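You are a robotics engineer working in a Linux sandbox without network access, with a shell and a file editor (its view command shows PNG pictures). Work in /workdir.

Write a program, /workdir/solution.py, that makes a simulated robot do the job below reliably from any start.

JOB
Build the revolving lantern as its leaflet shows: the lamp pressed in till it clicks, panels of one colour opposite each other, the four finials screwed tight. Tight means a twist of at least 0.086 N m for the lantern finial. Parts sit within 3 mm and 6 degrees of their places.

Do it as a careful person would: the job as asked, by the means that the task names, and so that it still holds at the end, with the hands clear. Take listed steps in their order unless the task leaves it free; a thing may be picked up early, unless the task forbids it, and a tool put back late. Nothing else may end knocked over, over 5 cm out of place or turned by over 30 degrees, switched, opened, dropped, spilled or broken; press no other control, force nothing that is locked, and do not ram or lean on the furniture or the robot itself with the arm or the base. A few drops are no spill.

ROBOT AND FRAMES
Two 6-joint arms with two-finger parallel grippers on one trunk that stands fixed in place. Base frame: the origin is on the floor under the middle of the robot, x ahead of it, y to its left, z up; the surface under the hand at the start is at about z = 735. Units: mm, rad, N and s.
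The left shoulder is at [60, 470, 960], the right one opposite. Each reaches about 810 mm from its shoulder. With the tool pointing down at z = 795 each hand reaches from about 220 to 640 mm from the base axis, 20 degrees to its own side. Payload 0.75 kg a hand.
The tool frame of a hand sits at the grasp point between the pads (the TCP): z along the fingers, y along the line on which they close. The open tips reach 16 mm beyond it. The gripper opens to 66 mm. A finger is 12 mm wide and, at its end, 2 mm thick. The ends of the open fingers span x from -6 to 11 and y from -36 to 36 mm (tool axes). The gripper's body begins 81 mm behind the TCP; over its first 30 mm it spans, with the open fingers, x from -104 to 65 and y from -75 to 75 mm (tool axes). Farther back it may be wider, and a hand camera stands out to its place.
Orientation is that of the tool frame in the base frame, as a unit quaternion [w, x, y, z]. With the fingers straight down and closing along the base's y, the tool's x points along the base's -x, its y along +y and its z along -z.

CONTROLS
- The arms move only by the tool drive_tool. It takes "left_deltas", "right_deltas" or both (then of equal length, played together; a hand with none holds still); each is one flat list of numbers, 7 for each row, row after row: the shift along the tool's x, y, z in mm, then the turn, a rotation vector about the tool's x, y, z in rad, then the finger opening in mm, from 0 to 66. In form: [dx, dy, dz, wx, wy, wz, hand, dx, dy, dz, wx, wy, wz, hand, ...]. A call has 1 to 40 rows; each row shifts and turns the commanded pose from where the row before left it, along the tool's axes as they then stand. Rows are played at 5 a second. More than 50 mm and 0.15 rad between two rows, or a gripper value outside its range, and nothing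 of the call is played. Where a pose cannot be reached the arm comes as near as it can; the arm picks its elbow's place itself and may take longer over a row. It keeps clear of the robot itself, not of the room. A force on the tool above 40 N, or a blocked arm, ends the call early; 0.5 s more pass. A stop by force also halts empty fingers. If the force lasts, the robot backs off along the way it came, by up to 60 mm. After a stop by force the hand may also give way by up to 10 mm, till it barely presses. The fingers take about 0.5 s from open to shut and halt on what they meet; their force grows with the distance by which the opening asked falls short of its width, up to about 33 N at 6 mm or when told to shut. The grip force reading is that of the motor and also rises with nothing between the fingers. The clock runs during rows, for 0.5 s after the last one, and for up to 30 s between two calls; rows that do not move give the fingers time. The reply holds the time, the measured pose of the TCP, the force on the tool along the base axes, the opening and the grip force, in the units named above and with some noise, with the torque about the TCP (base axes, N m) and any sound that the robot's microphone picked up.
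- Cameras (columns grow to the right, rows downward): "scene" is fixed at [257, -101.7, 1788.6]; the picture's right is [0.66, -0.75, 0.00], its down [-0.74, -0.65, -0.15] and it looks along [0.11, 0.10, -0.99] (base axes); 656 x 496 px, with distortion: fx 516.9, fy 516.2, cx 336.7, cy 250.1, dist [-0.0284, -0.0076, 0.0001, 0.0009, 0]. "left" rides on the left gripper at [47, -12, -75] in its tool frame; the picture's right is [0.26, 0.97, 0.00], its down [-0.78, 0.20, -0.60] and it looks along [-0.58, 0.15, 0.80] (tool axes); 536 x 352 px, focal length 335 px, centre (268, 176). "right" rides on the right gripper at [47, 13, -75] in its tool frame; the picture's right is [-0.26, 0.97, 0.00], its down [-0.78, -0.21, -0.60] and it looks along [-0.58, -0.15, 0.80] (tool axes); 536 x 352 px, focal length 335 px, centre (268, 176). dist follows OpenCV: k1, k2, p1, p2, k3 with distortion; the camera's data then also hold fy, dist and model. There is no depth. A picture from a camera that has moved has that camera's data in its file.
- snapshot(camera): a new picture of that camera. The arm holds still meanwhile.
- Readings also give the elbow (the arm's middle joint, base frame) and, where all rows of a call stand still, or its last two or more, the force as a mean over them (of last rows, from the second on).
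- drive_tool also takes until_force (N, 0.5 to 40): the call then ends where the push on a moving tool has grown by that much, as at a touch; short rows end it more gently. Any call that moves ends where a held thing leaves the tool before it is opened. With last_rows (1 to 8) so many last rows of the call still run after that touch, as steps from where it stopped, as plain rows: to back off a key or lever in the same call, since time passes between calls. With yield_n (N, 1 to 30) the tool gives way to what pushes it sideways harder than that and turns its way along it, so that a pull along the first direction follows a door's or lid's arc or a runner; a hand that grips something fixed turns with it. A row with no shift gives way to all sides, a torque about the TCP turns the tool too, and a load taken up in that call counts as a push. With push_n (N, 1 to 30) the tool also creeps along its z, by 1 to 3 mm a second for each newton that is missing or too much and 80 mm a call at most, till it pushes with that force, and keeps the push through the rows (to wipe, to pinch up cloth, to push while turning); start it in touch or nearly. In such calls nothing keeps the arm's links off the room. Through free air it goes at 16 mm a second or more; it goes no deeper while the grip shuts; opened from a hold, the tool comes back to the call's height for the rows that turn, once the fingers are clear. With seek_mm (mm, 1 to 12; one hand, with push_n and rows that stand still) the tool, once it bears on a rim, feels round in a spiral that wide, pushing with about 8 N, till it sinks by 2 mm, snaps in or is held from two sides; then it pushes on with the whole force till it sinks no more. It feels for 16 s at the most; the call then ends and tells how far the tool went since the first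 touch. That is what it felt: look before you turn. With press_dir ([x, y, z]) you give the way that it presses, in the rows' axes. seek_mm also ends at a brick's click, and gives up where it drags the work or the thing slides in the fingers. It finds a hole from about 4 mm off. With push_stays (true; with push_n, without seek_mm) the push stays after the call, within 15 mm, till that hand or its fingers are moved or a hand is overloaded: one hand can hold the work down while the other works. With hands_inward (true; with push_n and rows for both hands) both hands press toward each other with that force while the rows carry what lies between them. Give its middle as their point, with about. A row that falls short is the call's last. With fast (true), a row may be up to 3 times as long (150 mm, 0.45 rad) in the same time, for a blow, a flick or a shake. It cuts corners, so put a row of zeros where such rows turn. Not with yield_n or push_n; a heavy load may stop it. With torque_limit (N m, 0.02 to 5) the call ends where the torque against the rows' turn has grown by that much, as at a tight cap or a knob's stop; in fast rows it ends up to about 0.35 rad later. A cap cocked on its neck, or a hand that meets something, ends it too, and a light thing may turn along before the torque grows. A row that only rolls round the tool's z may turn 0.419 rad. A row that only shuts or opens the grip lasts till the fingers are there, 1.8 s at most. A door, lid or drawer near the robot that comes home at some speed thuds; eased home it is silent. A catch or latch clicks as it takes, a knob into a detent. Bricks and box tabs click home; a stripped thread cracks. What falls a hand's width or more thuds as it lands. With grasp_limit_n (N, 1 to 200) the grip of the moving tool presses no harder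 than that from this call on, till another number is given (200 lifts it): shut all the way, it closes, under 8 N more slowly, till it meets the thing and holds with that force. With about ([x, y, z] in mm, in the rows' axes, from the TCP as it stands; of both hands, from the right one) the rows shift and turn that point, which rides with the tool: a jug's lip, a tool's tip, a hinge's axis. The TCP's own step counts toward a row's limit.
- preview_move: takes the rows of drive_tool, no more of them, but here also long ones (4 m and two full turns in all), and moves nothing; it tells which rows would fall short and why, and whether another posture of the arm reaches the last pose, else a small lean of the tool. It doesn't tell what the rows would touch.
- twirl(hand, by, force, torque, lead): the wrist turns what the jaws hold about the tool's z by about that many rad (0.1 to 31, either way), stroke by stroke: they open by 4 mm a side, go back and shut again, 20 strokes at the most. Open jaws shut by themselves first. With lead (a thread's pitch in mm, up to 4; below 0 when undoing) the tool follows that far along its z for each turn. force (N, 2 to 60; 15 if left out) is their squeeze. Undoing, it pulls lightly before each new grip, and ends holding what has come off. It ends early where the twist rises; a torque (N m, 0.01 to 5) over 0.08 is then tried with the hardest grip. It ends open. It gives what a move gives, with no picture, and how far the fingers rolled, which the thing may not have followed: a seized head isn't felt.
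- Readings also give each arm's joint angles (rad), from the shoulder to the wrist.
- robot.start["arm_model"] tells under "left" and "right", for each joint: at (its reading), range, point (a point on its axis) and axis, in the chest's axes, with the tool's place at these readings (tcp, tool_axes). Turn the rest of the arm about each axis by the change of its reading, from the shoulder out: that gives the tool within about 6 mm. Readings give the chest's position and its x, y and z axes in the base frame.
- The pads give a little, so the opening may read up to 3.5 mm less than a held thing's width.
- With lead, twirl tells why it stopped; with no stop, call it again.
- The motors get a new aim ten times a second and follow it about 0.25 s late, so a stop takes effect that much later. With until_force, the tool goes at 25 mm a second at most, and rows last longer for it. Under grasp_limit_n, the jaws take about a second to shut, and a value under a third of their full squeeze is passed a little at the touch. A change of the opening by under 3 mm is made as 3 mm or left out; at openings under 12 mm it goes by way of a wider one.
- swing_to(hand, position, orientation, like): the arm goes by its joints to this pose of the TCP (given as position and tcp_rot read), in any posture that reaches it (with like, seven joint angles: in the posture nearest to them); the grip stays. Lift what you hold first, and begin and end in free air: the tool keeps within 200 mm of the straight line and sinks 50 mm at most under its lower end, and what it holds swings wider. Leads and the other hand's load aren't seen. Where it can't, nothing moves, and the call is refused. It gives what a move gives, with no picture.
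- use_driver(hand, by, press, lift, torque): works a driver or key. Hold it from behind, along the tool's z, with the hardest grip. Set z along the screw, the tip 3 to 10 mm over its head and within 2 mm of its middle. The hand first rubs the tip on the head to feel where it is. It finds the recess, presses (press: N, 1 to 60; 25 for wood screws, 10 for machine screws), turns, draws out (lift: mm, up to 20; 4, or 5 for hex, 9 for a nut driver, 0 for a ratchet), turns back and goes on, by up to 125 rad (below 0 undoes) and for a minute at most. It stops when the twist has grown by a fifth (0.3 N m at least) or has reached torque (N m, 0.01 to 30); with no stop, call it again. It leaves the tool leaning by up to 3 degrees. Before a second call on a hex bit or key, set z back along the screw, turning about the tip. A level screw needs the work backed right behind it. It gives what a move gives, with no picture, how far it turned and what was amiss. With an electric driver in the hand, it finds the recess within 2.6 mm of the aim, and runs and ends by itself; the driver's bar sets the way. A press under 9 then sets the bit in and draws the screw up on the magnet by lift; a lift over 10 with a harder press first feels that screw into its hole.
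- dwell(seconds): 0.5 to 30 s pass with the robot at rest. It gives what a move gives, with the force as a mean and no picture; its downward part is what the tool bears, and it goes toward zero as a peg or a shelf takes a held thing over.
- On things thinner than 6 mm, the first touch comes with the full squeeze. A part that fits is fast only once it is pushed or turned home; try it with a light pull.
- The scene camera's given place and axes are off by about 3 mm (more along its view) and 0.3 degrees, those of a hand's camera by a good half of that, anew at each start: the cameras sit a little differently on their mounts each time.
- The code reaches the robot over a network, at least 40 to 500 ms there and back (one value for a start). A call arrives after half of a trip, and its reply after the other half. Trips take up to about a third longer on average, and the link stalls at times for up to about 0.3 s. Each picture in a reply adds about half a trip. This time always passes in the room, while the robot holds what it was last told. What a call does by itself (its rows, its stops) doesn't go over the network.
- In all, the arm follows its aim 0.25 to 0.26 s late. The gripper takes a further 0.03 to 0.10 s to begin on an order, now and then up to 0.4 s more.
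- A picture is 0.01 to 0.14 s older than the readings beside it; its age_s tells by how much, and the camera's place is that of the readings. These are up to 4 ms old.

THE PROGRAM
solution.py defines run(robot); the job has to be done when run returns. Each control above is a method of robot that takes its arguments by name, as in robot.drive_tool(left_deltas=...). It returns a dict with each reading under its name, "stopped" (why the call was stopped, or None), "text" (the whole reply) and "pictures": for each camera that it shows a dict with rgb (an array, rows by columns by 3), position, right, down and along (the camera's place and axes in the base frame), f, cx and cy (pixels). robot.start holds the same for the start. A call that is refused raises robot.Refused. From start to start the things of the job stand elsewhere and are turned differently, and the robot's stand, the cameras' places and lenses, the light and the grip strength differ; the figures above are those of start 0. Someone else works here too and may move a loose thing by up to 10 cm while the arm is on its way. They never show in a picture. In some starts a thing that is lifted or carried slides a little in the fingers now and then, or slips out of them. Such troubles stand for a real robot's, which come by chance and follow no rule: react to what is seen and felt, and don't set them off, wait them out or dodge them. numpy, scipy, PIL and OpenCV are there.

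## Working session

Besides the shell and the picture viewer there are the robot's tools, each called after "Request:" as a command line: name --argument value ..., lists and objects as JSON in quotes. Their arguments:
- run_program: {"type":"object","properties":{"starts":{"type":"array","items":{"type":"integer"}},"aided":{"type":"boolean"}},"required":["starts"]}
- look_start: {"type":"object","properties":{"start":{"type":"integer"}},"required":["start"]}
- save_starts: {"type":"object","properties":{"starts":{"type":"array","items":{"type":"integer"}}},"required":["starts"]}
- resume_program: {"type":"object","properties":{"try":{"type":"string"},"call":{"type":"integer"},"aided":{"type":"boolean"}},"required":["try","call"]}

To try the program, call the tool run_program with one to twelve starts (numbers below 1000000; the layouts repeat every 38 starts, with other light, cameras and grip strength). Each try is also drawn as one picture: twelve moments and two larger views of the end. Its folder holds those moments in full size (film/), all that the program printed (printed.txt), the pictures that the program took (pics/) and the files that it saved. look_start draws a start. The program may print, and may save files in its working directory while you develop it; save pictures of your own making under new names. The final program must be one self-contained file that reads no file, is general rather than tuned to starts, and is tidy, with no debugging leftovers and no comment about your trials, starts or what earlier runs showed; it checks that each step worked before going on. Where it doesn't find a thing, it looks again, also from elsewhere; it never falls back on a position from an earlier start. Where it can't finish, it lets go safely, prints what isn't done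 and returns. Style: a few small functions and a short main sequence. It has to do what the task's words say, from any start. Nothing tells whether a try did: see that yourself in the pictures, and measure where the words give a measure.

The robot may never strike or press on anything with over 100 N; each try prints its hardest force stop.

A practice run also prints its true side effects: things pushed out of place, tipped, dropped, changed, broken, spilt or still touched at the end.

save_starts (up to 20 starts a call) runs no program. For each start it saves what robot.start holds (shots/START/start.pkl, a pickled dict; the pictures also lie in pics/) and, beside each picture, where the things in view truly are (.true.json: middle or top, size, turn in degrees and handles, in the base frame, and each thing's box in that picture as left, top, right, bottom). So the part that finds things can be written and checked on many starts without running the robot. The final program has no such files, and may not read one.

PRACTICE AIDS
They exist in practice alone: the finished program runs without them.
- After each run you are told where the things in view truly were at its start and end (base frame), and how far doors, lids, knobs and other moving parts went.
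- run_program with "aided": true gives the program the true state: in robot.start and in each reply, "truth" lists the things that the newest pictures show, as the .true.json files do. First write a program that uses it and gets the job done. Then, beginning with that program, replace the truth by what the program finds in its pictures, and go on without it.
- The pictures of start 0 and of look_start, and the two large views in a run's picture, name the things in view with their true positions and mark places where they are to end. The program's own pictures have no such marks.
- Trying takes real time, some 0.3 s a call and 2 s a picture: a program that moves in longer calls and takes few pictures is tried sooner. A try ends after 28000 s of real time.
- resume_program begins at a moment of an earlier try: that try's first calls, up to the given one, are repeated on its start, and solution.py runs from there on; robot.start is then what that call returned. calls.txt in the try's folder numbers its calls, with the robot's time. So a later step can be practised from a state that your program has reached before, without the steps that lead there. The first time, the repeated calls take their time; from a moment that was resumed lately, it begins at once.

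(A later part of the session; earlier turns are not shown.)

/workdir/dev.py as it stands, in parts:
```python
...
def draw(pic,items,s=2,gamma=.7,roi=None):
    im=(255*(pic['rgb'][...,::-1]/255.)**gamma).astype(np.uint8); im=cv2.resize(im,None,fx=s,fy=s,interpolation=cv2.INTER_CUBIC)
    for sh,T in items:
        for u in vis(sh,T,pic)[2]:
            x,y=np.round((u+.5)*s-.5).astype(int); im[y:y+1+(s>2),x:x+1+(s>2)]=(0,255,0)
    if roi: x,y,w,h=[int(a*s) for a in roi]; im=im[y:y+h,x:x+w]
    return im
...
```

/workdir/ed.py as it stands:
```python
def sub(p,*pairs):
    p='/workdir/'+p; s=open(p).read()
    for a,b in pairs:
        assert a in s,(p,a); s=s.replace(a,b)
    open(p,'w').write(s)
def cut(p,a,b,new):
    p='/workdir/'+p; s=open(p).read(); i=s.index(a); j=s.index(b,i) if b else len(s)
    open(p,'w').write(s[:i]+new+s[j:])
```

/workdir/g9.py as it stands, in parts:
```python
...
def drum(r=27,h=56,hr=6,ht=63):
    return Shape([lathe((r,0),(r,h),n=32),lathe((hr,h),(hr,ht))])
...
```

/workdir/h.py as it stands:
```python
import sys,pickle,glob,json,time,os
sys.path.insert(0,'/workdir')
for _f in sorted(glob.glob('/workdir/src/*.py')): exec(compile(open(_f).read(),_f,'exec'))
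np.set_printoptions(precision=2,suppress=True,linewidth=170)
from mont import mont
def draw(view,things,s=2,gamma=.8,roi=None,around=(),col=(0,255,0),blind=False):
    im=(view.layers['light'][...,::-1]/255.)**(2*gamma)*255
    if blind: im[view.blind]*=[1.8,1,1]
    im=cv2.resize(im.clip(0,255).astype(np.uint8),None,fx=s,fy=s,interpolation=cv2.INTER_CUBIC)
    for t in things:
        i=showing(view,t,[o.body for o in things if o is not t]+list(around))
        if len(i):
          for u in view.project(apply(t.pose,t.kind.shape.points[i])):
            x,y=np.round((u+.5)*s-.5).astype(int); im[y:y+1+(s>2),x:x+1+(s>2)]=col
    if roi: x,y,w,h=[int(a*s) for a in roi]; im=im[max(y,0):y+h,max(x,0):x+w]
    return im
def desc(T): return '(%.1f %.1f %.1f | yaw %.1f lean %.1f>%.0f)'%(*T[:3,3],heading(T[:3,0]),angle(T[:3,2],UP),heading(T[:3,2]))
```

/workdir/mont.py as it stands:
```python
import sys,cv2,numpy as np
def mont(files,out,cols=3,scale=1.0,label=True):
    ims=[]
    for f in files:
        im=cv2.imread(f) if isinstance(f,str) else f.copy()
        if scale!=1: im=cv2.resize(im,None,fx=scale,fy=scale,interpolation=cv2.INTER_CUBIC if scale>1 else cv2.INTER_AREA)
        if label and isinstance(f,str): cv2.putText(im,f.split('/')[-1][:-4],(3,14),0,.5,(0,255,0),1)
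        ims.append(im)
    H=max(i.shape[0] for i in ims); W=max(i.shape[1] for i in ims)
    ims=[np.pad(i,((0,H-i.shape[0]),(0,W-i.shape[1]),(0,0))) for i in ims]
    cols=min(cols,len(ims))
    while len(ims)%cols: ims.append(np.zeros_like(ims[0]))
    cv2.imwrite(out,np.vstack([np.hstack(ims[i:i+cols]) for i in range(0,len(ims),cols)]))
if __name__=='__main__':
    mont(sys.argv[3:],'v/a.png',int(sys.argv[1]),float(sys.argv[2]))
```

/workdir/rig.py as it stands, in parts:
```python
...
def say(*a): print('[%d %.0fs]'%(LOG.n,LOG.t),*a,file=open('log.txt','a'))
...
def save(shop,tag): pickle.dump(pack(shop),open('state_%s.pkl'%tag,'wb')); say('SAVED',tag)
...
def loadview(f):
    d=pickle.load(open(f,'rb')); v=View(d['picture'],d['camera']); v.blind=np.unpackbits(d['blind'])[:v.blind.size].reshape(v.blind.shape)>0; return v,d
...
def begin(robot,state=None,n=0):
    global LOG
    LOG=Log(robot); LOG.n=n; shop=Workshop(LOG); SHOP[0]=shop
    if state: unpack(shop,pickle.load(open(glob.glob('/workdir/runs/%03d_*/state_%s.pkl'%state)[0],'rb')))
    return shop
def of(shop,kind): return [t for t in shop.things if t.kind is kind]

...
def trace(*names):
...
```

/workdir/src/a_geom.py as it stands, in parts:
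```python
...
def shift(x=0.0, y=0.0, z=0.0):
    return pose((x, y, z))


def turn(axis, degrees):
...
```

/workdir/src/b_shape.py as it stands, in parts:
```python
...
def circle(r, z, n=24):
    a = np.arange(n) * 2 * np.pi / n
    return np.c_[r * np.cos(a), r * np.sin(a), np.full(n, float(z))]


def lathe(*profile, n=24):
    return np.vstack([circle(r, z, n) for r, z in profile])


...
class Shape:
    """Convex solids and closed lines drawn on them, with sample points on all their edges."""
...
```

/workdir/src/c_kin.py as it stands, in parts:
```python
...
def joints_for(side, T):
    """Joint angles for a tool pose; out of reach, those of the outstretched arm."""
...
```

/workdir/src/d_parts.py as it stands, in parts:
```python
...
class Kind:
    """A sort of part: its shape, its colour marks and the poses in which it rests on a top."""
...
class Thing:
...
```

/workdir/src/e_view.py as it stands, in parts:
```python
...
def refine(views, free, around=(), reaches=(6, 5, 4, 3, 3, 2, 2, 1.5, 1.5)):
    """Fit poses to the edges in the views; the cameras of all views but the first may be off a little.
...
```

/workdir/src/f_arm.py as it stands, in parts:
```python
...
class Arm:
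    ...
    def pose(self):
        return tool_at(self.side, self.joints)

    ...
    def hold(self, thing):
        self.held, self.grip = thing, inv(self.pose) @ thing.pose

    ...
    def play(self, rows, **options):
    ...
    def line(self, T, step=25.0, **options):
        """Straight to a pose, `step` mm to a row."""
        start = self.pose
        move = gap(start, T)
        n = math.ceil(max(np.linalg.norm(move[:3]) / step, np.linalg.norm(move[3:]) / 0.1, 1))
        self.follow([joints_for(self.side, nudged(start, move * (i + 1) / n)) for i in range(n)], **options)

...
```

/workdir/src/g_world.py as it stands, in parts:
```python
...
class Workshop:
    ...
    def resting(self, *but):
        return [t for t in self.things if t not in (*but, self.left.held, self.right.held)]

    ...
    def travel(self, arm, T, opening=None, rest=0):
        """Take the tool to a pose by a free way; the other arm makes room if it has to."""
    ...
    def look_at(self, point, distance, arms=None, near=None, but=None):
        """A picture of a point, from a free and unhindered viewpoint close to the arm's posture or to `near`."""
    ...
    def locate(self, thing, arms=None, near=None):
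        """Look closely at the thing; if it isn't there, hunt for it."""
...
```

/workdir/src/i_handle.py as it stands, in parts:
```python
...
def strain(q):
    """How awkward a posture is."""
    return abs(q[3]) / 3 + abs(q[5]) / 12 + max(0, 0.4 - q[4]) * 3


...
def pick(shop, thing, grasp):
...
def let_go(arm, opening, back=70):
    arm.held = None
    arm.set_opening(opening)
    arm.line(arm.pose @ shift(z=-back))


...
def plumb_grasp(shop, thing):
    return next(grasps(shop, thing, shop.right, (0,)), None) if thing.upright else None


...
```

View /workdir/runs/012_start3/film.png

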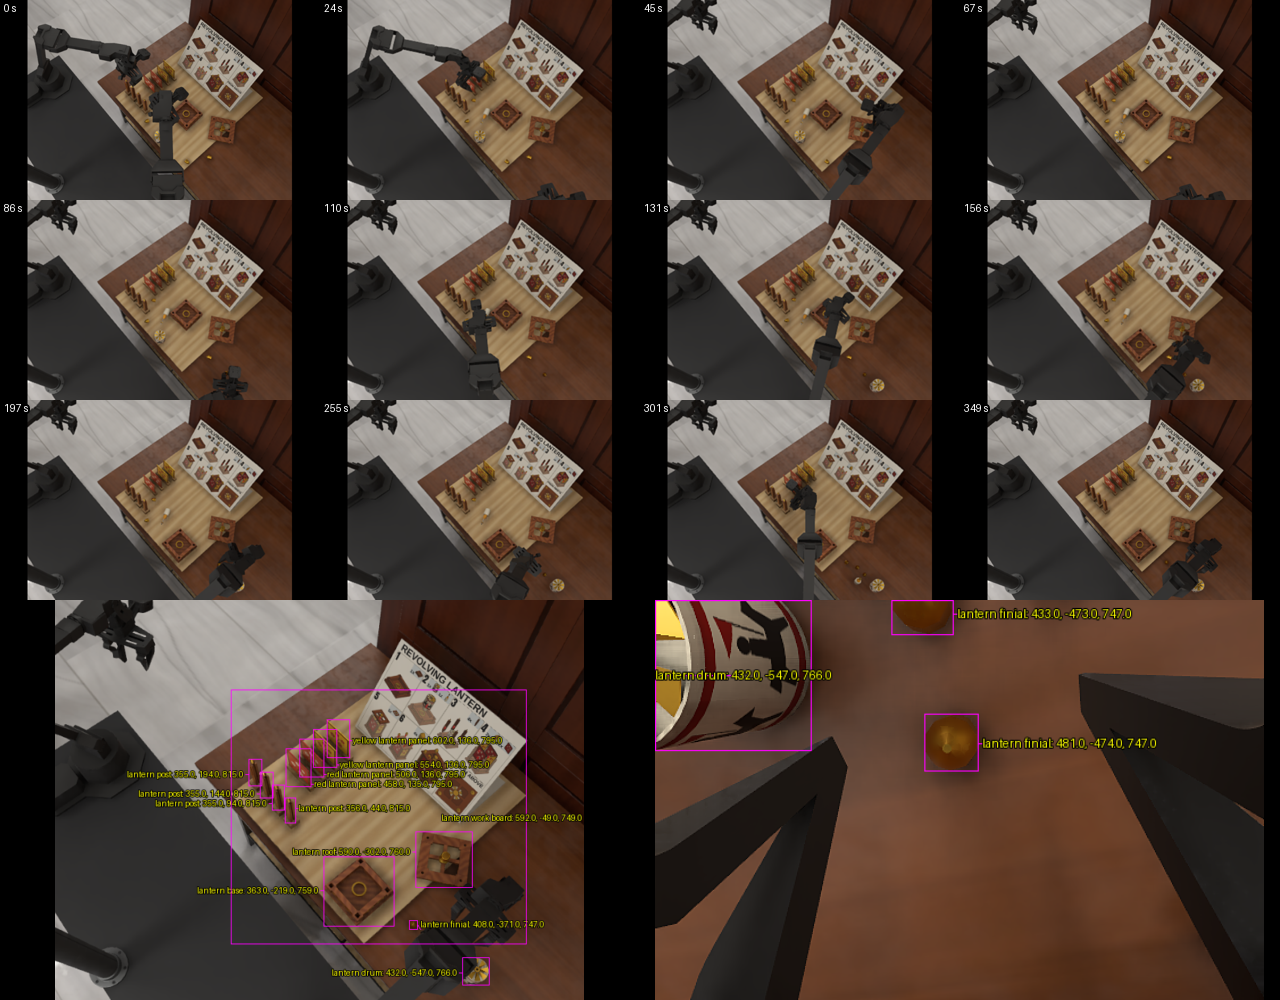

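```bash
cd /workdir; cat > solution.py <<'E'
import sys; sys.path.insert(0,'/workdir')
from rig import *
def measure(shop,arm,base,slack=(2,1,1.5,1,4,1)):
    view=arm.view()
    found,_=h.refine([view],[(arm.held,arm.pose,slack),(base,pose(base.heart),(3,3,1,.5,.5,2))],[t.body for t in shop.resting(base)])
    arm.hold(arm.held); say('grip',desc(arm.grip))
def run(robot):
    shop=begin(robot,(12,'handy'),174)
    trace('pick','close_on')
    base=shop.things[8]; arm=shop.right
    lamp,=of(shop,LAMP)
    shop.locate(lamp,[arm]); g=plumb_grasp(shop,lamp); h.pick(shop,lamp,g)
    measure(shop,arm,base)
    arm.line(shift(z=60)@arm.pose)
    seats=[shift(z=12.5)@turn('z',a) for a in range(0,360,15)]
    seat=min(seats,key=lambda s:strain(joints_for('right',base.pose@s@inv(arm.grip))))
    shop.travel(arm,shift(z=45)@base.pose@seat@inv(arm.grip),rest=1)
    measure(shop,arm,base)
    for i in range(3):
        arm.line(shift(z=12)@base.pose@seat@inv(arm.grip),step=10)
        measure(shop,arm,base)
        say('err',gap(base.pose@seat,lamp.pose)*[1,1,1,57,57,57])
    save(shop,'hover')
    arm.play([np.zeros(6)]*10,push_n=25,seek_mm=4); say(arm.reply['text'])
    say('err',gap(base.pose@seat,lamp.pose)*[1,1,1,57,57,57])
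    measure(shop,arm,base)
    say('err',gap(base.pose@seat,lamp.pose)*[1,1,1,57,57,57])
    save(shop,'pressed')
E
```

```text
(no output)
```

Request:
resume_program --try "012_start3" --call 174

```text
start 3: the program ran to its end; ended at 380 s after 18 calls; force stops 0; side effects: lantern base is still touched; lantern lamp is still touched; picture: runs/013_start3/film.png
truly, at the start (base frame, mm): lantern base middle [504.0, -116.0, 759.0], turned 3.0 degrees; lantern drum middle [311.0, -127.0, 775.0], turned -42.0 degrees; lantern post middle [355.0, 194.0, 815.0], turned -90.0 degrees; lantern post middle [355.0, 144.0, 815.0], turned -90.0 degrees; lantern post middle [355.0, 94.0, 815.0], turned -90.0 degrees; lantern post middle [356.0, 44.0, 815.0], turned -90.0 degrees; red lantern panel middle [458.0, 135.0, 795.0], turned -90.0 degrees; yellow lantern panel middle [554.0, 136.0, 795.0], turned -90.0 degrees; red lantern panel middle [506.0, 136.0, 795.0], turned -90.0 degrees; yellow lantern panel middle [602.0, 136.0, 795.0], turned -90.0 degrees; lantern roof middle [590.0, -302.0, 760.0], turned 37.0 degrees; spindle lamp middle [405.0, -53.0, 758.0], turned -150.0 degrees; lantern finial middle [319.0, -9.0, 753.0], turned 115.0 degrees; lantern finial middle [425.0, 64.0, 753.0], turned 127.0 degrees; lantern finial middle [334.0, -309.0, 753.0], turned -89.0 degrees; lantern finial middle [435.0, -360.0, 744.0], turned -146.0 degrees
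truly, at the end (base frame, mm): lantern base middle [357.0, -217.0, 759.0], turned 0.0 degrees; lantern drum middle [432.0, -547.0, 766.0], turned -44.0 degrees; lantern post middle [355.0, 194.0, 815.0], turned -90.0 degrees; lantern post middle [355.0, 144.0, 815.0], turned -90.0 degrees; lantern post middle [355.0, 94.0, 815.0], turned -90.0 degrees; lantern post middle [356.0, 44.0, 815.0], turned -90.0 degrees; red lantern panel middle [458.0, 135.0, 795.0], turned -90.0 degrees; yellow lantern panel middle [554.0, 136.0, 795.0], turned -90.0 degrees; red lantern panel middle [506.0, 136.0, 795.0], turned -90.0 degrees; yellow lantern panel middle [602.0, 136.0, 795.0], turned -90.0 degrees; lantern roof middle [590.0, -302.0, 760.0], turned 37.0 degrees; spindle lamp middle [357.0, -217.0, 805.0], turned -84.0 degrees; lantern finial middle [408.0, -371.0, 747.0], turned -97.0 degrees; lantern finial middle [481.0, -474.0, 747.0], turned -32.0 degrees; lantern finial middle [433.0, -473.0, 747.0], turned -135.0 degrees; lantern finial middle [430.0, -424.0, 747.0], turned -56.0 degrees
```

```bash
cd /workdir; cat runs/013_start3/log.txt | cut -c1-250; python mont.py 2 0.7 runs/013_start3/v00[1256]*.jpg
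```

```text
[176 352s]   search v0 lamp 0.58 0.37 0.34 0.31 (383.2 -468.8 735.0 | yaw 0.0 lean 0.0>0)
[176 352s]   fit v[0] lamp 0.66 (382.3 -469.5 735.4 | yaw -2.0 lean 0.6>50) d[-0.8 -0.6  0.4]
[176 352s] > pick  lamp[ 382. -469.  757.] G(right [ 382.4 -469.4  763.4] tilt0 w28)
[179 359s] > close_on right lamp[ 382. -469.  757.] 28
[180 360s] < close_on True right w26.3 f33 cpu0
[180 360s] < pick None cpu0
[181 360s]   fit v[1] lamp 0.59 (383.0 -471.1 736.3 | yaw -1.6 lean 1.0>142) d[-0.7 -0.5 -1.1]; base 0.00 (363.5 -215.9 744.3 | yaw 0.0 lean 0.4>95) d[0. 0. 0.]
[181 360s] grip (-0.0 -0.7 26.3 | yaw -178.0 lean 179.2>45)
[184 364s]   fit v[2] lamp 0.55 (359.7 -216.0 802.5 | yaw 45.2 lean 0.5>128) d[ 0.1  0.  -0.2]; base 0.85 (363.3 -216.1 744.5 | yaw 0.0 lean 0.2>156) d[-0.3 -0.3  0.1]
[184 364s] grip (0.0 -0.8 26.1 | yaw -178.0 lean 178.9>43)
[186 365s]   fit v[3] lamp 0.62 (364.1 -216.5 768.6 | yaw 45.1 lean 0.3>73) d[-0.2 -0.   0.2]; base 0.79 (363.5 -216.1 744.3 | yaw 0.2 lean 0.5>-169) d[ 0.1 -0.  -0.2]
[186 365s] grip (0.0 -0.8 26.3 | yaw -178.0 lean 179.2>55)
[186 365s] err [ 0.69 -0.42 11.78 -0.35  0.53 -0.09]
[188 366s]   fit v[4] lamp 0.63 (364.3 -216.6 768.8 | yaw 44.9 lean 0.6>-163) d[ 0.1 -0.  -0.1]; base 0.84 (363.4 -216.1 744.5 | yaw 0.2 lean 0.6>-169) d[-0.1 -0.   0.2]
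[188 366s] grip (0.0 -0.8 26.2 | yaw -178.0 lean 179.1>50)
[188 366s] err [ 1.03 -0.49 11.75  0.07 -0.01 -0.3 ]
[190 367s]   fit v[5] lamp 0.65 (364.5 -216.8 768.6 | yaw 45.1 lean 0.6>176) d[-0.1 -0.   0.2]; base 0.82 (363.4 -216.2 744.4 | yaw 0.2 lean 0.5>-171) d[-0.  -0.  -0.2]
[190 367s] grip (-0.0 -0.8 26.3 | yaw -177.9 lean 179.2>57)
[190 367s] err [ 1.28 -0.58 11.76 -0.12 -0.08 -0.09]
[190 367s] SAVED hover
[191 380s]   >> drive_tool {'stopped': 'stopped in row 10 (right hand): it sank and bears again, or is held from two sides; the commanded pose is now the measured one', 'the right tool went since the first touch': [-8.8, 0.1, -9.8], 'heard': 'snap', 
[191 380s] time_s: 380.4
left_position: [271.7, 564.9, 1010.2]
left_tcp_rot: [0.005, -0.202, 0.979, 0.022]
left_contact_force: [0.0, 0.0, -0.5]
left_mean force: [0.32, -0.06, 0.04]
left_moment: [-0.01, -0.01, 0.04]
left_grip_width: 65.9
left_gripper_force: 0.1
left_joint angles: [-0.386, -0.419, 0.0, 2.152, -0.04, 1.391, 0.026]
left_elbow: [-3.0, 444.8, 1258.0]
right_position: [358.6, -216.7, 779.2]
right_tcp_rot: [0.016, -0.435, 0.9, -0.013]
right_contact_force: [-1.4, 0.0, -1.0]
right_mean force: [-0.01, -0.63, 10.41]
right_moment: [0.04, -0.28, -0.05]
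right_grip_width: 26.6
right_gripper_force: 33.1
right_joint angles: [0.723, 0.459, 0.0, 1.951, -0.054, 0.709, -0.138]
right_elbow: [200.0, -347.1, 1202.1]
right joints allow a turn about the tool's z of: [3.142, -2.793]
the right tool went since the first touch: [-8.8, 0.1, -9.8]
chest position: [-0.0, 0.2, 960.0]
chest axes: [[1.0, 0.0, 0.0], [0.0, 1.0, 0.0], [0.0, 0.0, 1.0]]
heard: snap
stopped in row 10 (right hand): it sank and bears again, or is held from two sides; the commanded pose is now the measured one
[191 380s] err [-3.72  3.2  -2.88  0.91 -1.39  0.21]
[192 380s]   fit v[6] lamp 0.52 (360.1 -214.0 754.7 | yaw 45.4 lean 2.6>-179) d[-0.7 -0.6 -0.8]; base 0.43 (362.5 -214.7 744.3 | yaw -0.3 lean 0.5>-118) d[-0.7  1.4 -0.1]
[192 380s] grip (-0.6 -1.8 25.5 | yaw -177.9 lean 178.4>83)
[192 380s] err [-2.34  0.79 -2.07 -0.44 -2.36  0.64]
[192 380s] SAVED pressed
```

View /workdir/v/a.png

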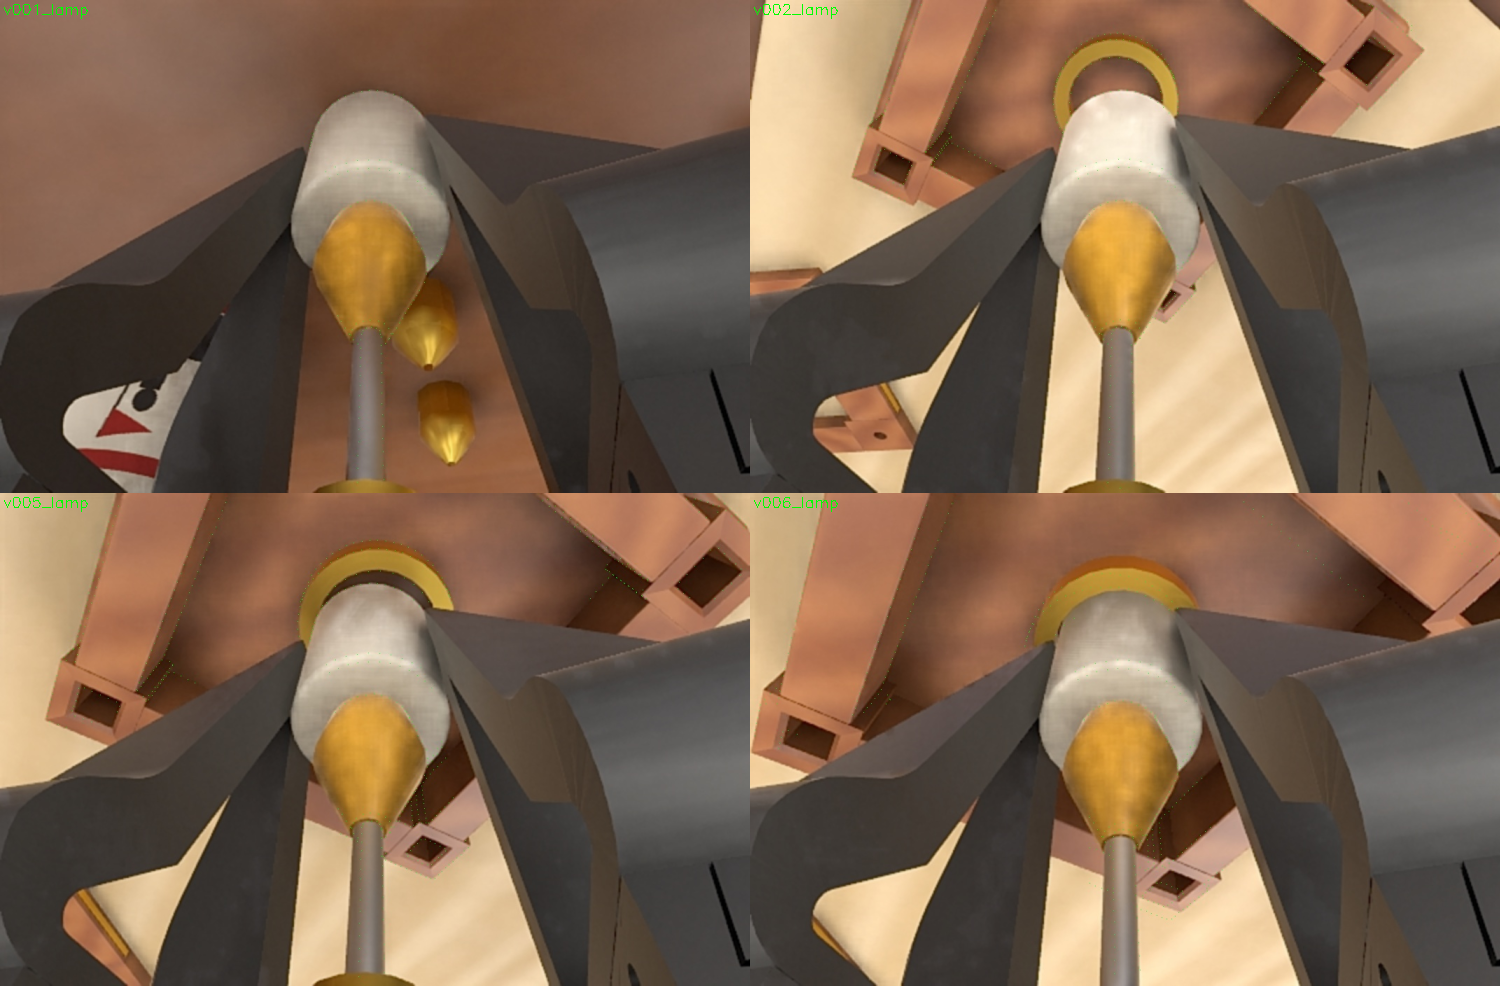

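```bash
cd /workdir; python - <<'E'
from ed import *
sub('h.py',("im[y:y+1+(s>2),x:x+1+(s>2)]=col","im[max(y,0):y+2,max(x,0):x+2]=col"))
E
cat > solution.py <<'E'
import sys; sys.path.insert(0,'/workdir')
from rig import *
def measure(shop,arm,base,slack=(2,1,1.5,1,4,1)):
    view=arm.view()
    found,_=h.refine([view],[(arm.held,arm.pose,slack),(base,pose(base.heart),(3,3,1,.5,.5,2))],[t.body for t in shop.resting(base)])
    arm.hold(arm.held); say('grip',desc(arm.grip))
def run(robot):
    shop=begin(robot,(13,'pressed'),192)
    trace('pick','close_on')
    base=shop.things[8]; arm=shop.right
    lamp,=of(shop,LAMP); drum,=of(shop,DRUM)
    let_go(arm,41,90)
    shop.locate(base,[arm]); lamp.pose=base.pose@shift(z=12.5)
    view=shop.look_at(lamp.heart+[0,0,30],170,[arm],but=lamp)
    h.refine([view],[(lamp,pose(lamp.heart),(3,3,3,3,3,1)),(base,pose(base.heart),(3,3,1,.5,.5,2))])
    say('lamp in base',desc(inv(base.pose)@lamp.pose))
    shop.locate(drum,[arm]); g=plumb_grasp(shop,drum); h.pick(shop,drum,g)
    arm.line(shift(z=60)@arm.pose)
    measure(shop,arm,base)
    seats=[shift(z=12.5+86.5-57)@turn('z',a) for a in range(0,360,15)]
    seat=min(seats,key=lambda s:strain(joints_for('right',base.pose@s@inv(arm.grip))))
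    shop.travel(arm,shift(z=85)@base.pose@seat@inv(arm.grip),rest=1)
    measure(shop,arm,base)
    for up in (40,16):
        arm.line(shift(z=up)@base.pose@seat@inv(arm.grip),step=10)
        measure(shop,arm,base)
        say('err',gap(base.pose@seat,drum.pose)*[1,1,1,57,57,57])
    save(shop,'hover')
    for up in (10,5,1,-3):
        arm.line(shift(z=up)@base.pose@seat@inv(arm.grip),step=3,trust=0,rest=2)
        say('err',gap(base.pose@seat,drum.pose)*[1,1,1,57,57,57],arm.reply['right_mean force'])
        measure(shop,arm,base)
    let_go(arm,66,60); drum.pose=base.pose@seat
    view=shop.look_at(drum.heart,170,[arm],but=drum)
    h.refine([view],[(drum,pose(drum.heart),(3,3,5,3,3,1)),(base,pose(base.heart),(3,3,1,.5,.5,2))])
    say('drum in base',desc(inv(base.pose)@drum.pose))
    save(shop,'drum')
E
```

```text
(no output)
```

Request:
resume_program --try "013_start3" --call 192

```text
start 3: the program ran to its end; ended at 416 s after 32 calls; force stops 0; side effects: none; picture: runs/014_start3/film.png
truly, at the start (base frame, mm): lantern base middle [504.0, -116.0, 759.0], turned 3.0 degrees; lantern drum middle [311.0, -127.0, 775.0], turned -42.0 degrees; lantern post middle [355.0, 194.0, 815.0], turned -90.0 degrees; lantern post middle [355.0, 144.0, 815.0], turned -90.0 degrees; lantern post middle [355.0, 94.0, 815.0], turned -90.0 degrees; lantern post middle [356.0, 44.0, 815.0], turned -90.0 degrees; red lantern panel middle [458.0, 135.0, 795.0], turned -90.0 degrees; yellow lantern panel middle [554.0, 136.0, 795.0], turned -90.0 degrees; red lantern panel middle [506.0, 136.0, 795.0], turned -90.0 degrees; yellow lantern panel middle [602.0, 136.0, 795.0], turned -90.0 degrees; lantern roof middle [590.0, -302.0, 760.0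], turned 37.0 degrees; spindle lamp middle [405.0, -53.0, 758.0], turned -150.0 degrees; lantern finial middle [319.0, -9.0, 753.0], turned 115.0 degrees; lantern finial middle [425.0, 64.0, 753.0], turned 127.0 degrees; lantern finial middle [334.0, -309.0, 753.0], turned -89.0 degrees; lantern finial middle [435.0, -360.0, 744.0], turned -146.0 degrees
truly, at the end (base frame, mm): lantern base middle [357.0, -217.0, 759.0], turned 0.0 degrees; lantern drum middle [358.0, -217.0, 816.0], turned 15.0 degrees; lantern post middle [355.0, 194.0, 815.0], turned -90.0 degrees; lantern post middle [355.0, 144.0, 815.0], turned -90.0 degrees; lantern post middle [355.0, 94.0, 815.0], turned -90.0 degrees; lantern post middle [356.0, 44.0, 815.0], turned -90.0 degrees; red lantern panel middle [458.0, 135.0, 795.0], turned -90.0 degrees; yellow lantern panel middle [554.0, 136.0, 795.0], turned -90.0 degrees; red lantern panel middle [506.0, 136.0, 795.0], turned -90.0 degrees; yellow lantern panel middle [602.0, 136.0, 795.0], turned -90.0 degrees; lantern roof middle [590.0, -302.0, 760.0], turned 37.0 degrees; spindle lamp middle [357.0, -217.0, 805.0], turned -84.0 degrees; lantern finial middle [408.0, -371.0, 747.0], turned -97.0 degrees; lantern finial middle [481.0, -474.0, 747.0], turned -32.0 degrees; lantern finial middle [433.0, -473.0, 747.0], turned -135.0 degrees; lantern finial middle [430.0, -424.0, 747.0], turned -56.0 degrees
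```

```bash
cd /workdir; cat runs/014_start3/log.txt | cut -c1-250; ls runs/014_start3/*.jpg;  python mont.py 3 0.5 runs/014_start3/v00[123469]*.jpg runs/014_start3/v01*.jpg
```

```text
[196 385s]   search v0 base 0.64 0.41 0.37 0.35 (358.3 -214.0 744.0 | yaw 0.0 lean 0.0>0)
[196 385s]   fit v[0] base 0.91 (358.1 -214.3 744.4 | yaw -0.1 lean 0.3>154) d[-0.3 -0.3  0.4]
[198 387s]   fit v[1] lamp 0.60 (357.4 -214.4 757.6 | yaw -0.1 lean 0.4>76) d[-0.5 -0.   0.7]; base 0.88 (357.9 -214.3 744.2 | yaw -0.1 lean 0.4>153) d[-0.2  0.  -0.2]
[198 387s] lamp in base (-0.4 -0.2 13.5 | yaw 0.0 lean 0.5>28)
[200 390s]   search v2 drum 0.83 0.44 0.41 0.39 (433.7 -543.2 735.0 | yaw 0.0 lean 0.0>0)
[200 390s]   fit v[2] drum 0.86 (433.1 -543.5 736.3 | yaw -0.4 lean 0.3>61) d[-0.5 -0.1  1.3]
[200 390s] > pick  drum[ 433. -543.  782.] G(right [ 433.2 -543.3  788.3] tilt0 w54)
[203 394s] > close_on right drum[ 433. -543.  782.] 54
[204 396s] < close_on True right w52.9 f6 cpu0
[204 396s] < pick None cpu0
[206 398s]   fit v[3] drum 0.65 (431.0 -544.6 795.9 | yaw 0.3 lean 0.9>153) d[-0.3 -0.4 -0. ]; base 0.00 (357.9 -214.3 744.2 | yaw -0.1 lean 0.4>153) d[0. 0. 0.]
[206 398s] grip (-1.5 -0.7 50.8 | yaw 165.1 lean 179.2>23)
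[208 402s]   fit v[4] drum 0.65 (358.0 -214.9 871.7 | yaw 60.1 lean 0.9>-177) d[ 0.3  0.1 -1.8]; base 0.85 (357.9 -214.5 744.6 | yaw -0.2 lean 0.3>165) d[-0.  -0.2  0.5]
[208 402s] grip (-1.8 -0.6 49.0 | yaw 164.9 lean 178.6>16)
[210 403s]   fit v[5] drum 0.62 (356.3 -215.5 824.7 | yaw 60.0 lean 0.4>165) d[ 0.  -0.  -0.3]; base 0.87 (356.6 -215.6 743.9 | yaw -0.1 lean 0.2>-177) d[-1.2 -1.2 -0.7]
[210 403s] grip (-1.8 -0.7 48.7 | yaw 164.8 lean 178.5>20)
[210 403s] err [-0.2   0.14 38.81 -0.12 -0.22  0.07]
[212 405s]   fit v[6] drum 0.63 (356.5 -216.1 802.2 | yaw 60.0 lean 0.4>134) d[ 0.   0.  -0.1]; base 0.88 (357.8 -214.5 744.3 | yaw -0.1 lean 0.2>-140) d[1.2 1.1 0.4]
[212 405s] grip (-1.8 -0.8 48.5 | yaw 164.7 lean 178.4>20)
[212 405s] err [-1.15 -1.49 15.87 -0.44 -0.1   0.02]
[212 405s] SAVED hover
[213 406s] err [ 0.87  0.78 11.29  0.27 -0.16  0.05] [0.26, 1.25, 2.37]
[214 406s]   fit v[7] drum 0.62 (357.8 -214.7 797.2 | yaw 60.1 lean 0.5>-135) d[ 0.   0.  -0.2]; base 0.85 (357.7 -214.7 744.5 | yaw -0.0 lean 0.3>-128) d[-0.1 -0.2  0.2]
[214 406s] grip (-1.8 -0.7 48.3 | yaw 164.7 lean 178.4>20)
[215 408s] err [ 0.75  1.3   6.26  0.29 -0.07 -0.  ] [0.31, 0.63, 2.37]
[216 408s]   fit v[8] drum 0.66 (357.9 -214.3 793.6 | yaw 60.0 lean 0.7>-137) d[ 0.2  0.2 -1.1]; base 0.81 (357.7 -214.5 744.6 | yaw -0.0 lean 0.3>-109) d[0.1 0.1 0.1]
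[216 408s] grip (-1.7 -0.6 47.3 | yaw 164.7 lean 178.2>21)
[217 410s] err [-0.33  0.12  1.52 -0.06  0.16 -0.  ] [-2.67, -1.77, 1.7]
[218 410s]   fit v[9] drum 0.70 (356.9 -215.4 788.4 | yaw 60.1 lean 0.1>-126) d[ 0.1  0.  -0.7]; base 0.79 (357.7 -214.6 744.5 | yaw -0.1 lean 0.3>-91) d[-0.  -0.1 -0.1]
[218 410s] grip (-1.6 -0.6 46.6 | yaw 164.6 lean 178.2>21)
[219 411s] err [ 0.9   1.33  0.87  0.23 -0.35  0.1 ] [-2.01, -1.02, 6.78]
[220 411s]   fit v[10] drum 0.69 (358.8 -214.1 787.4 | yaw 60.1 lean 1.2>-153) d[ 0.1  0.  -0.5]; base 0.81 (357.9 -214.5 744.4 | yaw -0.0 lean 0.2>-96) d[ 0.3  0.1 -0. ]
[220 411s] grip (-1.9 -0.8 46.1 | yaw 164.6 lean 177.5>24)
[224 416s]   fit v[11] drum 0.88 (359.2 -215.2 786.2 | yaw 60.0 lean 1.0>133) d[ 0.7  0.3 -0.2]; base 0.84 (358.0 -214.4 744.6 | yaw -0.1 lean 0.2>-178) d[-0.   0.2  0.2]
[224 416s] drum in base (1.4 -0.8 41.6 | yaw 60.1 lean 0.9>122)
[224 416s] SAVED drum
runs/014_start3/v000_base.jpg
runs/014_start3/v001_lamp.jpg
runs/014_start3/v002_drum.jpg
runs/014_start3/v003_drum.jpg
runs/014_start3/v004_drum.jpg
runs/014_start3/v005_drum.jpg
runs/014_start3/v006_drum.jpg
runs/014_start3/v007_drum.jpg
runs/014_start3/v008_drum.jpg
runs/014_start3/v009_drum.jpg
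runs/014_start3/v010_drum.jpg
runs/014_start3/v011_drum.jpg
```

View /workdir/v/a.png

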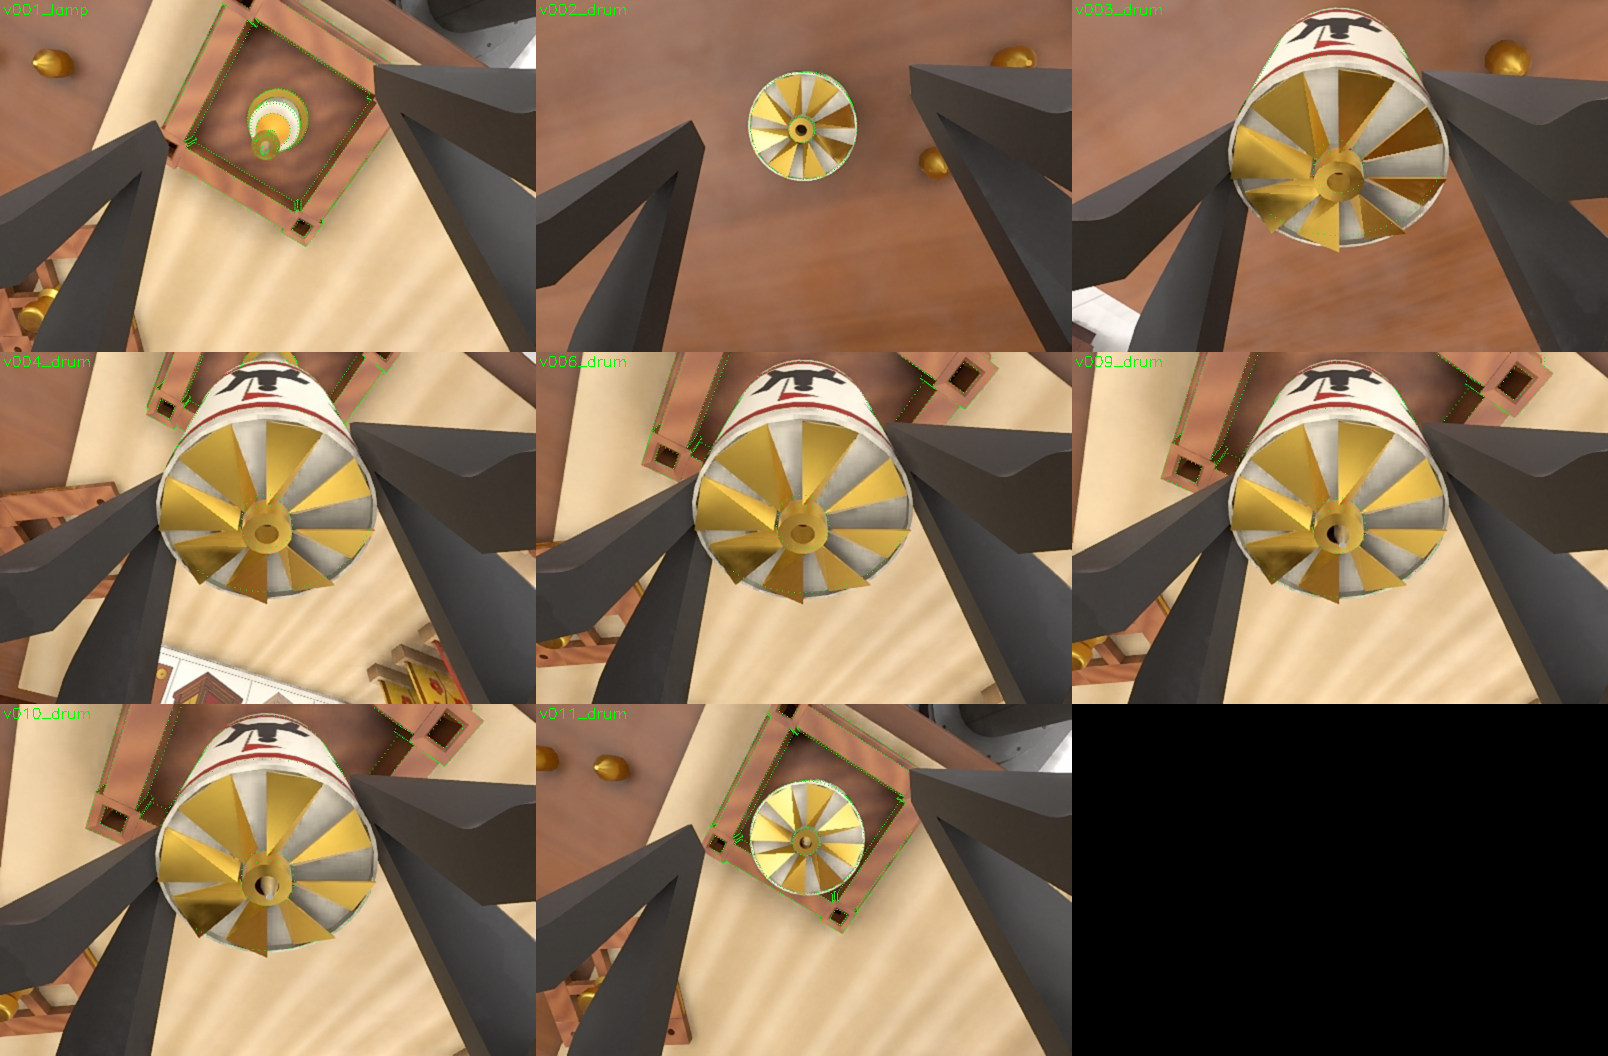

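```bash
cd /workdir; cat > t4.py <<'E'
from rig import *
ims=[]
def K(hw,ht,r=27,rh=6.3): return Kind('drum',Shape([lathe((r,0),(r,hw),n=48),lathe((rh,hw),(rh,ht))],[circle(2.5,ht,16)]),{},[],heart=(0,0,46))
for f in ('v003_drum','v002_drum','v011_drum'):
    v,d=loadview('runs/014_start3/%s.pkl'%f)
    T0=d['things'][0][1].copy(); T0[2,3]={'v003_drum':T0[2,3]-2.5+1,'v002_drum':735.5,'v011_drum':785.3}[f]
    for hw,ht in((57,62),(58,63),(59,63),(60,63),(61,64),(60,65)):
        t=Thing(K(hw,ht),T0); q,_=refine([v],[(t,pose(t.heart),(2,2,3,2,2,1))]); print(f,hw,ht,q,desc(t.pose),T0[2,3])
        if (hw,ht)==(60,63): ims.append(draw(v,[t],3,roi=(140,0,260,270)))
mont(ims,'v/a.png',3)
E
python t4.py
```

```text
v003_drum 57 62 [0.61] (431.1 -544.7 795.3 | yaw 0.3 lean 1.6>146) 794.3639907571204
v003_drum 58 63 [0.63] (431.1 -544.8 794.4 | yaw 0.4 lean 1.0>143) 794.3639907571204
v003_drum 59 63 [0.63] (431.1 -544.7 795.7 | yaw 0.3 lean 1.3>148) 794.3639907571204
v003_drum 60 63 [0.68] (431.2 -544.8 794.8 | yaw 0.4 lean 1.5>145) 794.3639907571204
v003_drum 61 64 [0.62] (431.2 -544.7 795.4 | yaw 0.3 lean 1.8>145) 794.3639907571204
v003_drum 60 65 [0.64] (431.1 -544.7 795.5 | yaw 0.3 lean 1.5>146) 794.3639907571204
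v002_drum 57 62 [0.86] (433.1 -543.7 737.1 | yaw -0.4 lean 0.4>103) 735.5
v002_drum 58 63 [0.84] (433.1 -543.7 736.2 | yaw -0.4 lean 0.4>106) 735.5
v002_drum 59 63 [0.95] (433.2 -543.7 738.1 | yaw -0.4 lean 0.5>96) 735.5
v002_drum 60 63 [0.93] (433.2 -543.7 737.1 | yaw -0.4 lean 0.4>97) 735.5
v002_drum 61 64 [0.94] (433.2 -543.7 736.1 | yaw -0.4 lean 0.4>99) 735.5
v002_drum 60 65 [0.95] (433.2 -543.6 737.1 | yaw -0.4 lean 0.4>103) 735.5
v011_drum 57 62 [0.88] (359.4 -215.4 786.1 | yaw 60.0 lean 1.1>131) 785.3
v011_drum 58 63 [0.87] (359.4 -215.4 785.1 | yaw 60.0 lean 1.2>131) 785.3
v011_drum 59 63 [0.85] (359.4 -215.5 784.9 | yaw 60.0 lean 1.2>129) 785.3
v011_drum 60 63 [0.88] (359.4 -215.5 785.7 | yaw 59.9 lean 1.6>124) 785.3
v011_drum 61 64 [0.88] (359.4 -215.5 784.7 | yaw 59.9 lean 1.6>124) 785.3
v011_drum 60 65 [0.88] (359.5 -215.5 785.7 | yaw 59.9 lean 1.7>124) 785.3
```

View /workdir/v/a.png

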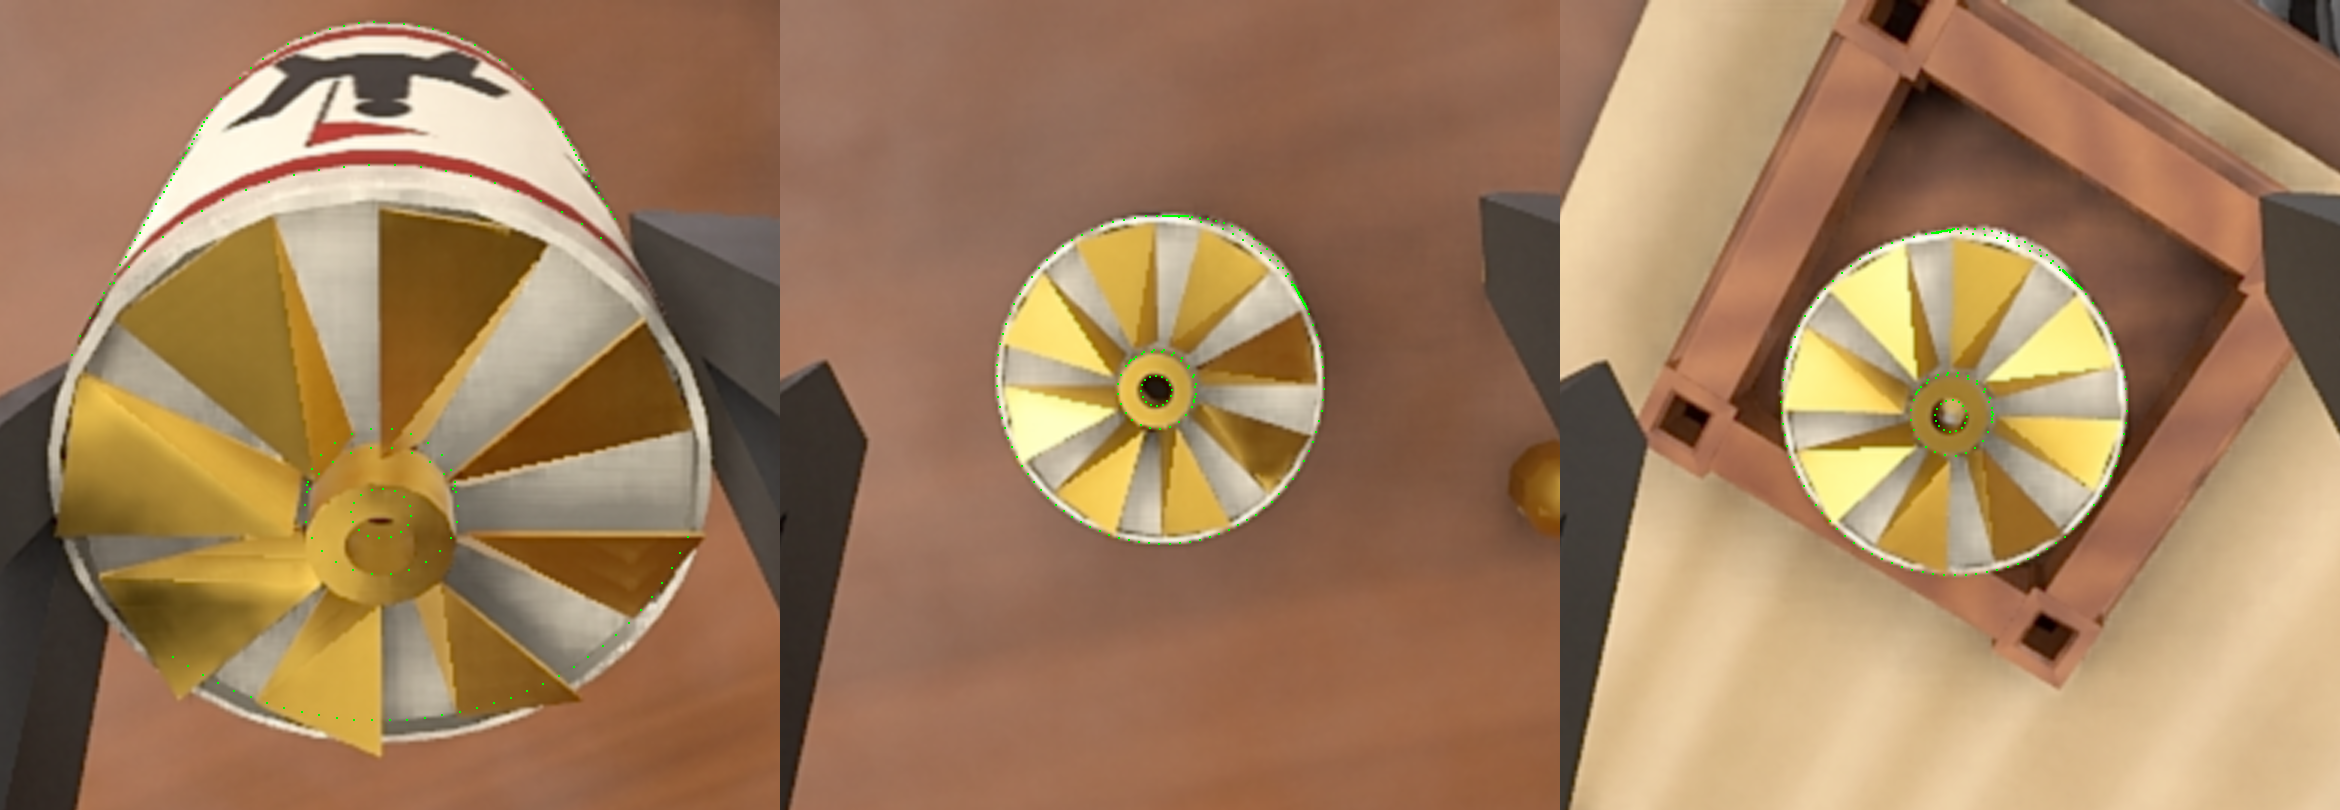

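```bash
cd /workdir; cat > t4.py <<'E'
from rig import *
ims=[]
def K(hw,ht,r=27,rh=6): return Kind('drum',Shape([lathe((r,0),(r,hw),n=48),lathe((rh,hw-1),(rh,ht))],[circle(2.7,ht,16)]),{},[],heart=(0,0,46))
for f in ('v003_drum','v006_drum'):
    v,d=loadview('runs/014_start3/%s.pkl'%f); R=[]
    for hw in (56,58,60,62,64):
      for dh in (4,5,6):
       for dz in (-2,0,2,4):
        T0=d['things'][0][1].copy(); T0[2,3]+=dz+57-hw
        t=Thing(K(hw,hw+dh),T0); q,_=refine([v],[(t,pose(t.heart),(2,2,5,2,2,1))],reaches=(9,8,7,6,5,4,3,2,1.5,1.5)); R.append((q[0],hw,dh,t))
    R.sort(key=lambda r:-r[0])
    for q,hw,dh,t in R[:6]: print(f,hw,dh,q,desc(t.pose),desc(inv(v.camera@inv(d['state']['arms'][1]['mount']))@t.pose))
    ims.append(draw(v,[R[0][3]],3,roi=(140,0,260,270)))
mont(ims,'v/a.png',3)
E
python t4.py
```

```text
v003_drum 62 6 0.8292752596998462 (431.2 -544.7 794.9 | yaw 0.3 lean 1.8>147) (-1.8 -0.8 51.7 | yaw 165.1 lean 178.2>24)
v003_drum 64 6 0.8191489195212339 (431.5 -544.8 792.9 | yaw 0.4 lean 2.0>149) (-2.1 -0.8 53.7 | yaw 165.1 lean 178.0>21)
v003_drum 58 6 0.8191172281901041 (431.1 -544.7 798.9 | yaw 0.4 lean 1.8>146) (-1.7 -0.7 47.7 | yaw 165.1 lean 178.2>24)
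v003_drum 64 6 0.8181516509695151 (431.5 -544.8 792.9 | yaw 0.4 lean 2.0>149) (-2.1 -0.8 53.7 | yaw 165.1 lean 178.0>21)
v003_drum 62 6 0.8152807364192034 (431.2 -544.7 794.9 | yaw 0.3 lean 1.8>147) (-1.8 -0.8 51.7 | yaw 165.1 lean 178.2>23)
v003_drum 62 6 0.8140210561801733 (431.2 -544.7 794.9 | yaw 0.3 lean 1.8>148) (-1.8 -0.8 51.8 | yaw 165.1 lean 178.2>23)
v006_drum 62 6 0.8426364246427704 (356.5 -216.1 798.9 | yaw 59.9 lean 0.6>154) (-1.8 -0.8 51.7 | yaw 164.8 lean 178.2>23)
v006_drum 62 6 0.8412117439230489 (356.5 -216.1 799.0 | yaw 59.9 lean 0.6>153) (-1.8 -0.8 51.7 | yaw 164.7 lean 178.2>24)
v006_drum 58 6 0.8402522285991811 (356.5 -216.1 803.0 | yaw 59.9 lean 0.6>155) (-1.7 -0.7 47.7 | yaw 164.7 lean 178.1>24)
v006_drum 62 6 0.8393968967576101 (356.5 -216.1 799.0 | yaw 59.9 lean 0.6>154) (-1.8 -0.8 51.7 | yaw 164.7 lean 178.2>24)
v006_drum 56 6 0.8392083773048975 (356.3 -216.2 805.0 | yaw 59.9 lean 0.6>138) (-1.5 -0.7 45.7 | yaw 164.7 lean 178.3>26)
v006_drum 58 6 0.835995434439756 (356.5 -216.1 803.0 | yaw 59.9 lean 0.6>155) (-1.7 -0.7 47.7 | yaw 164.7 lean 178.1>23)
```

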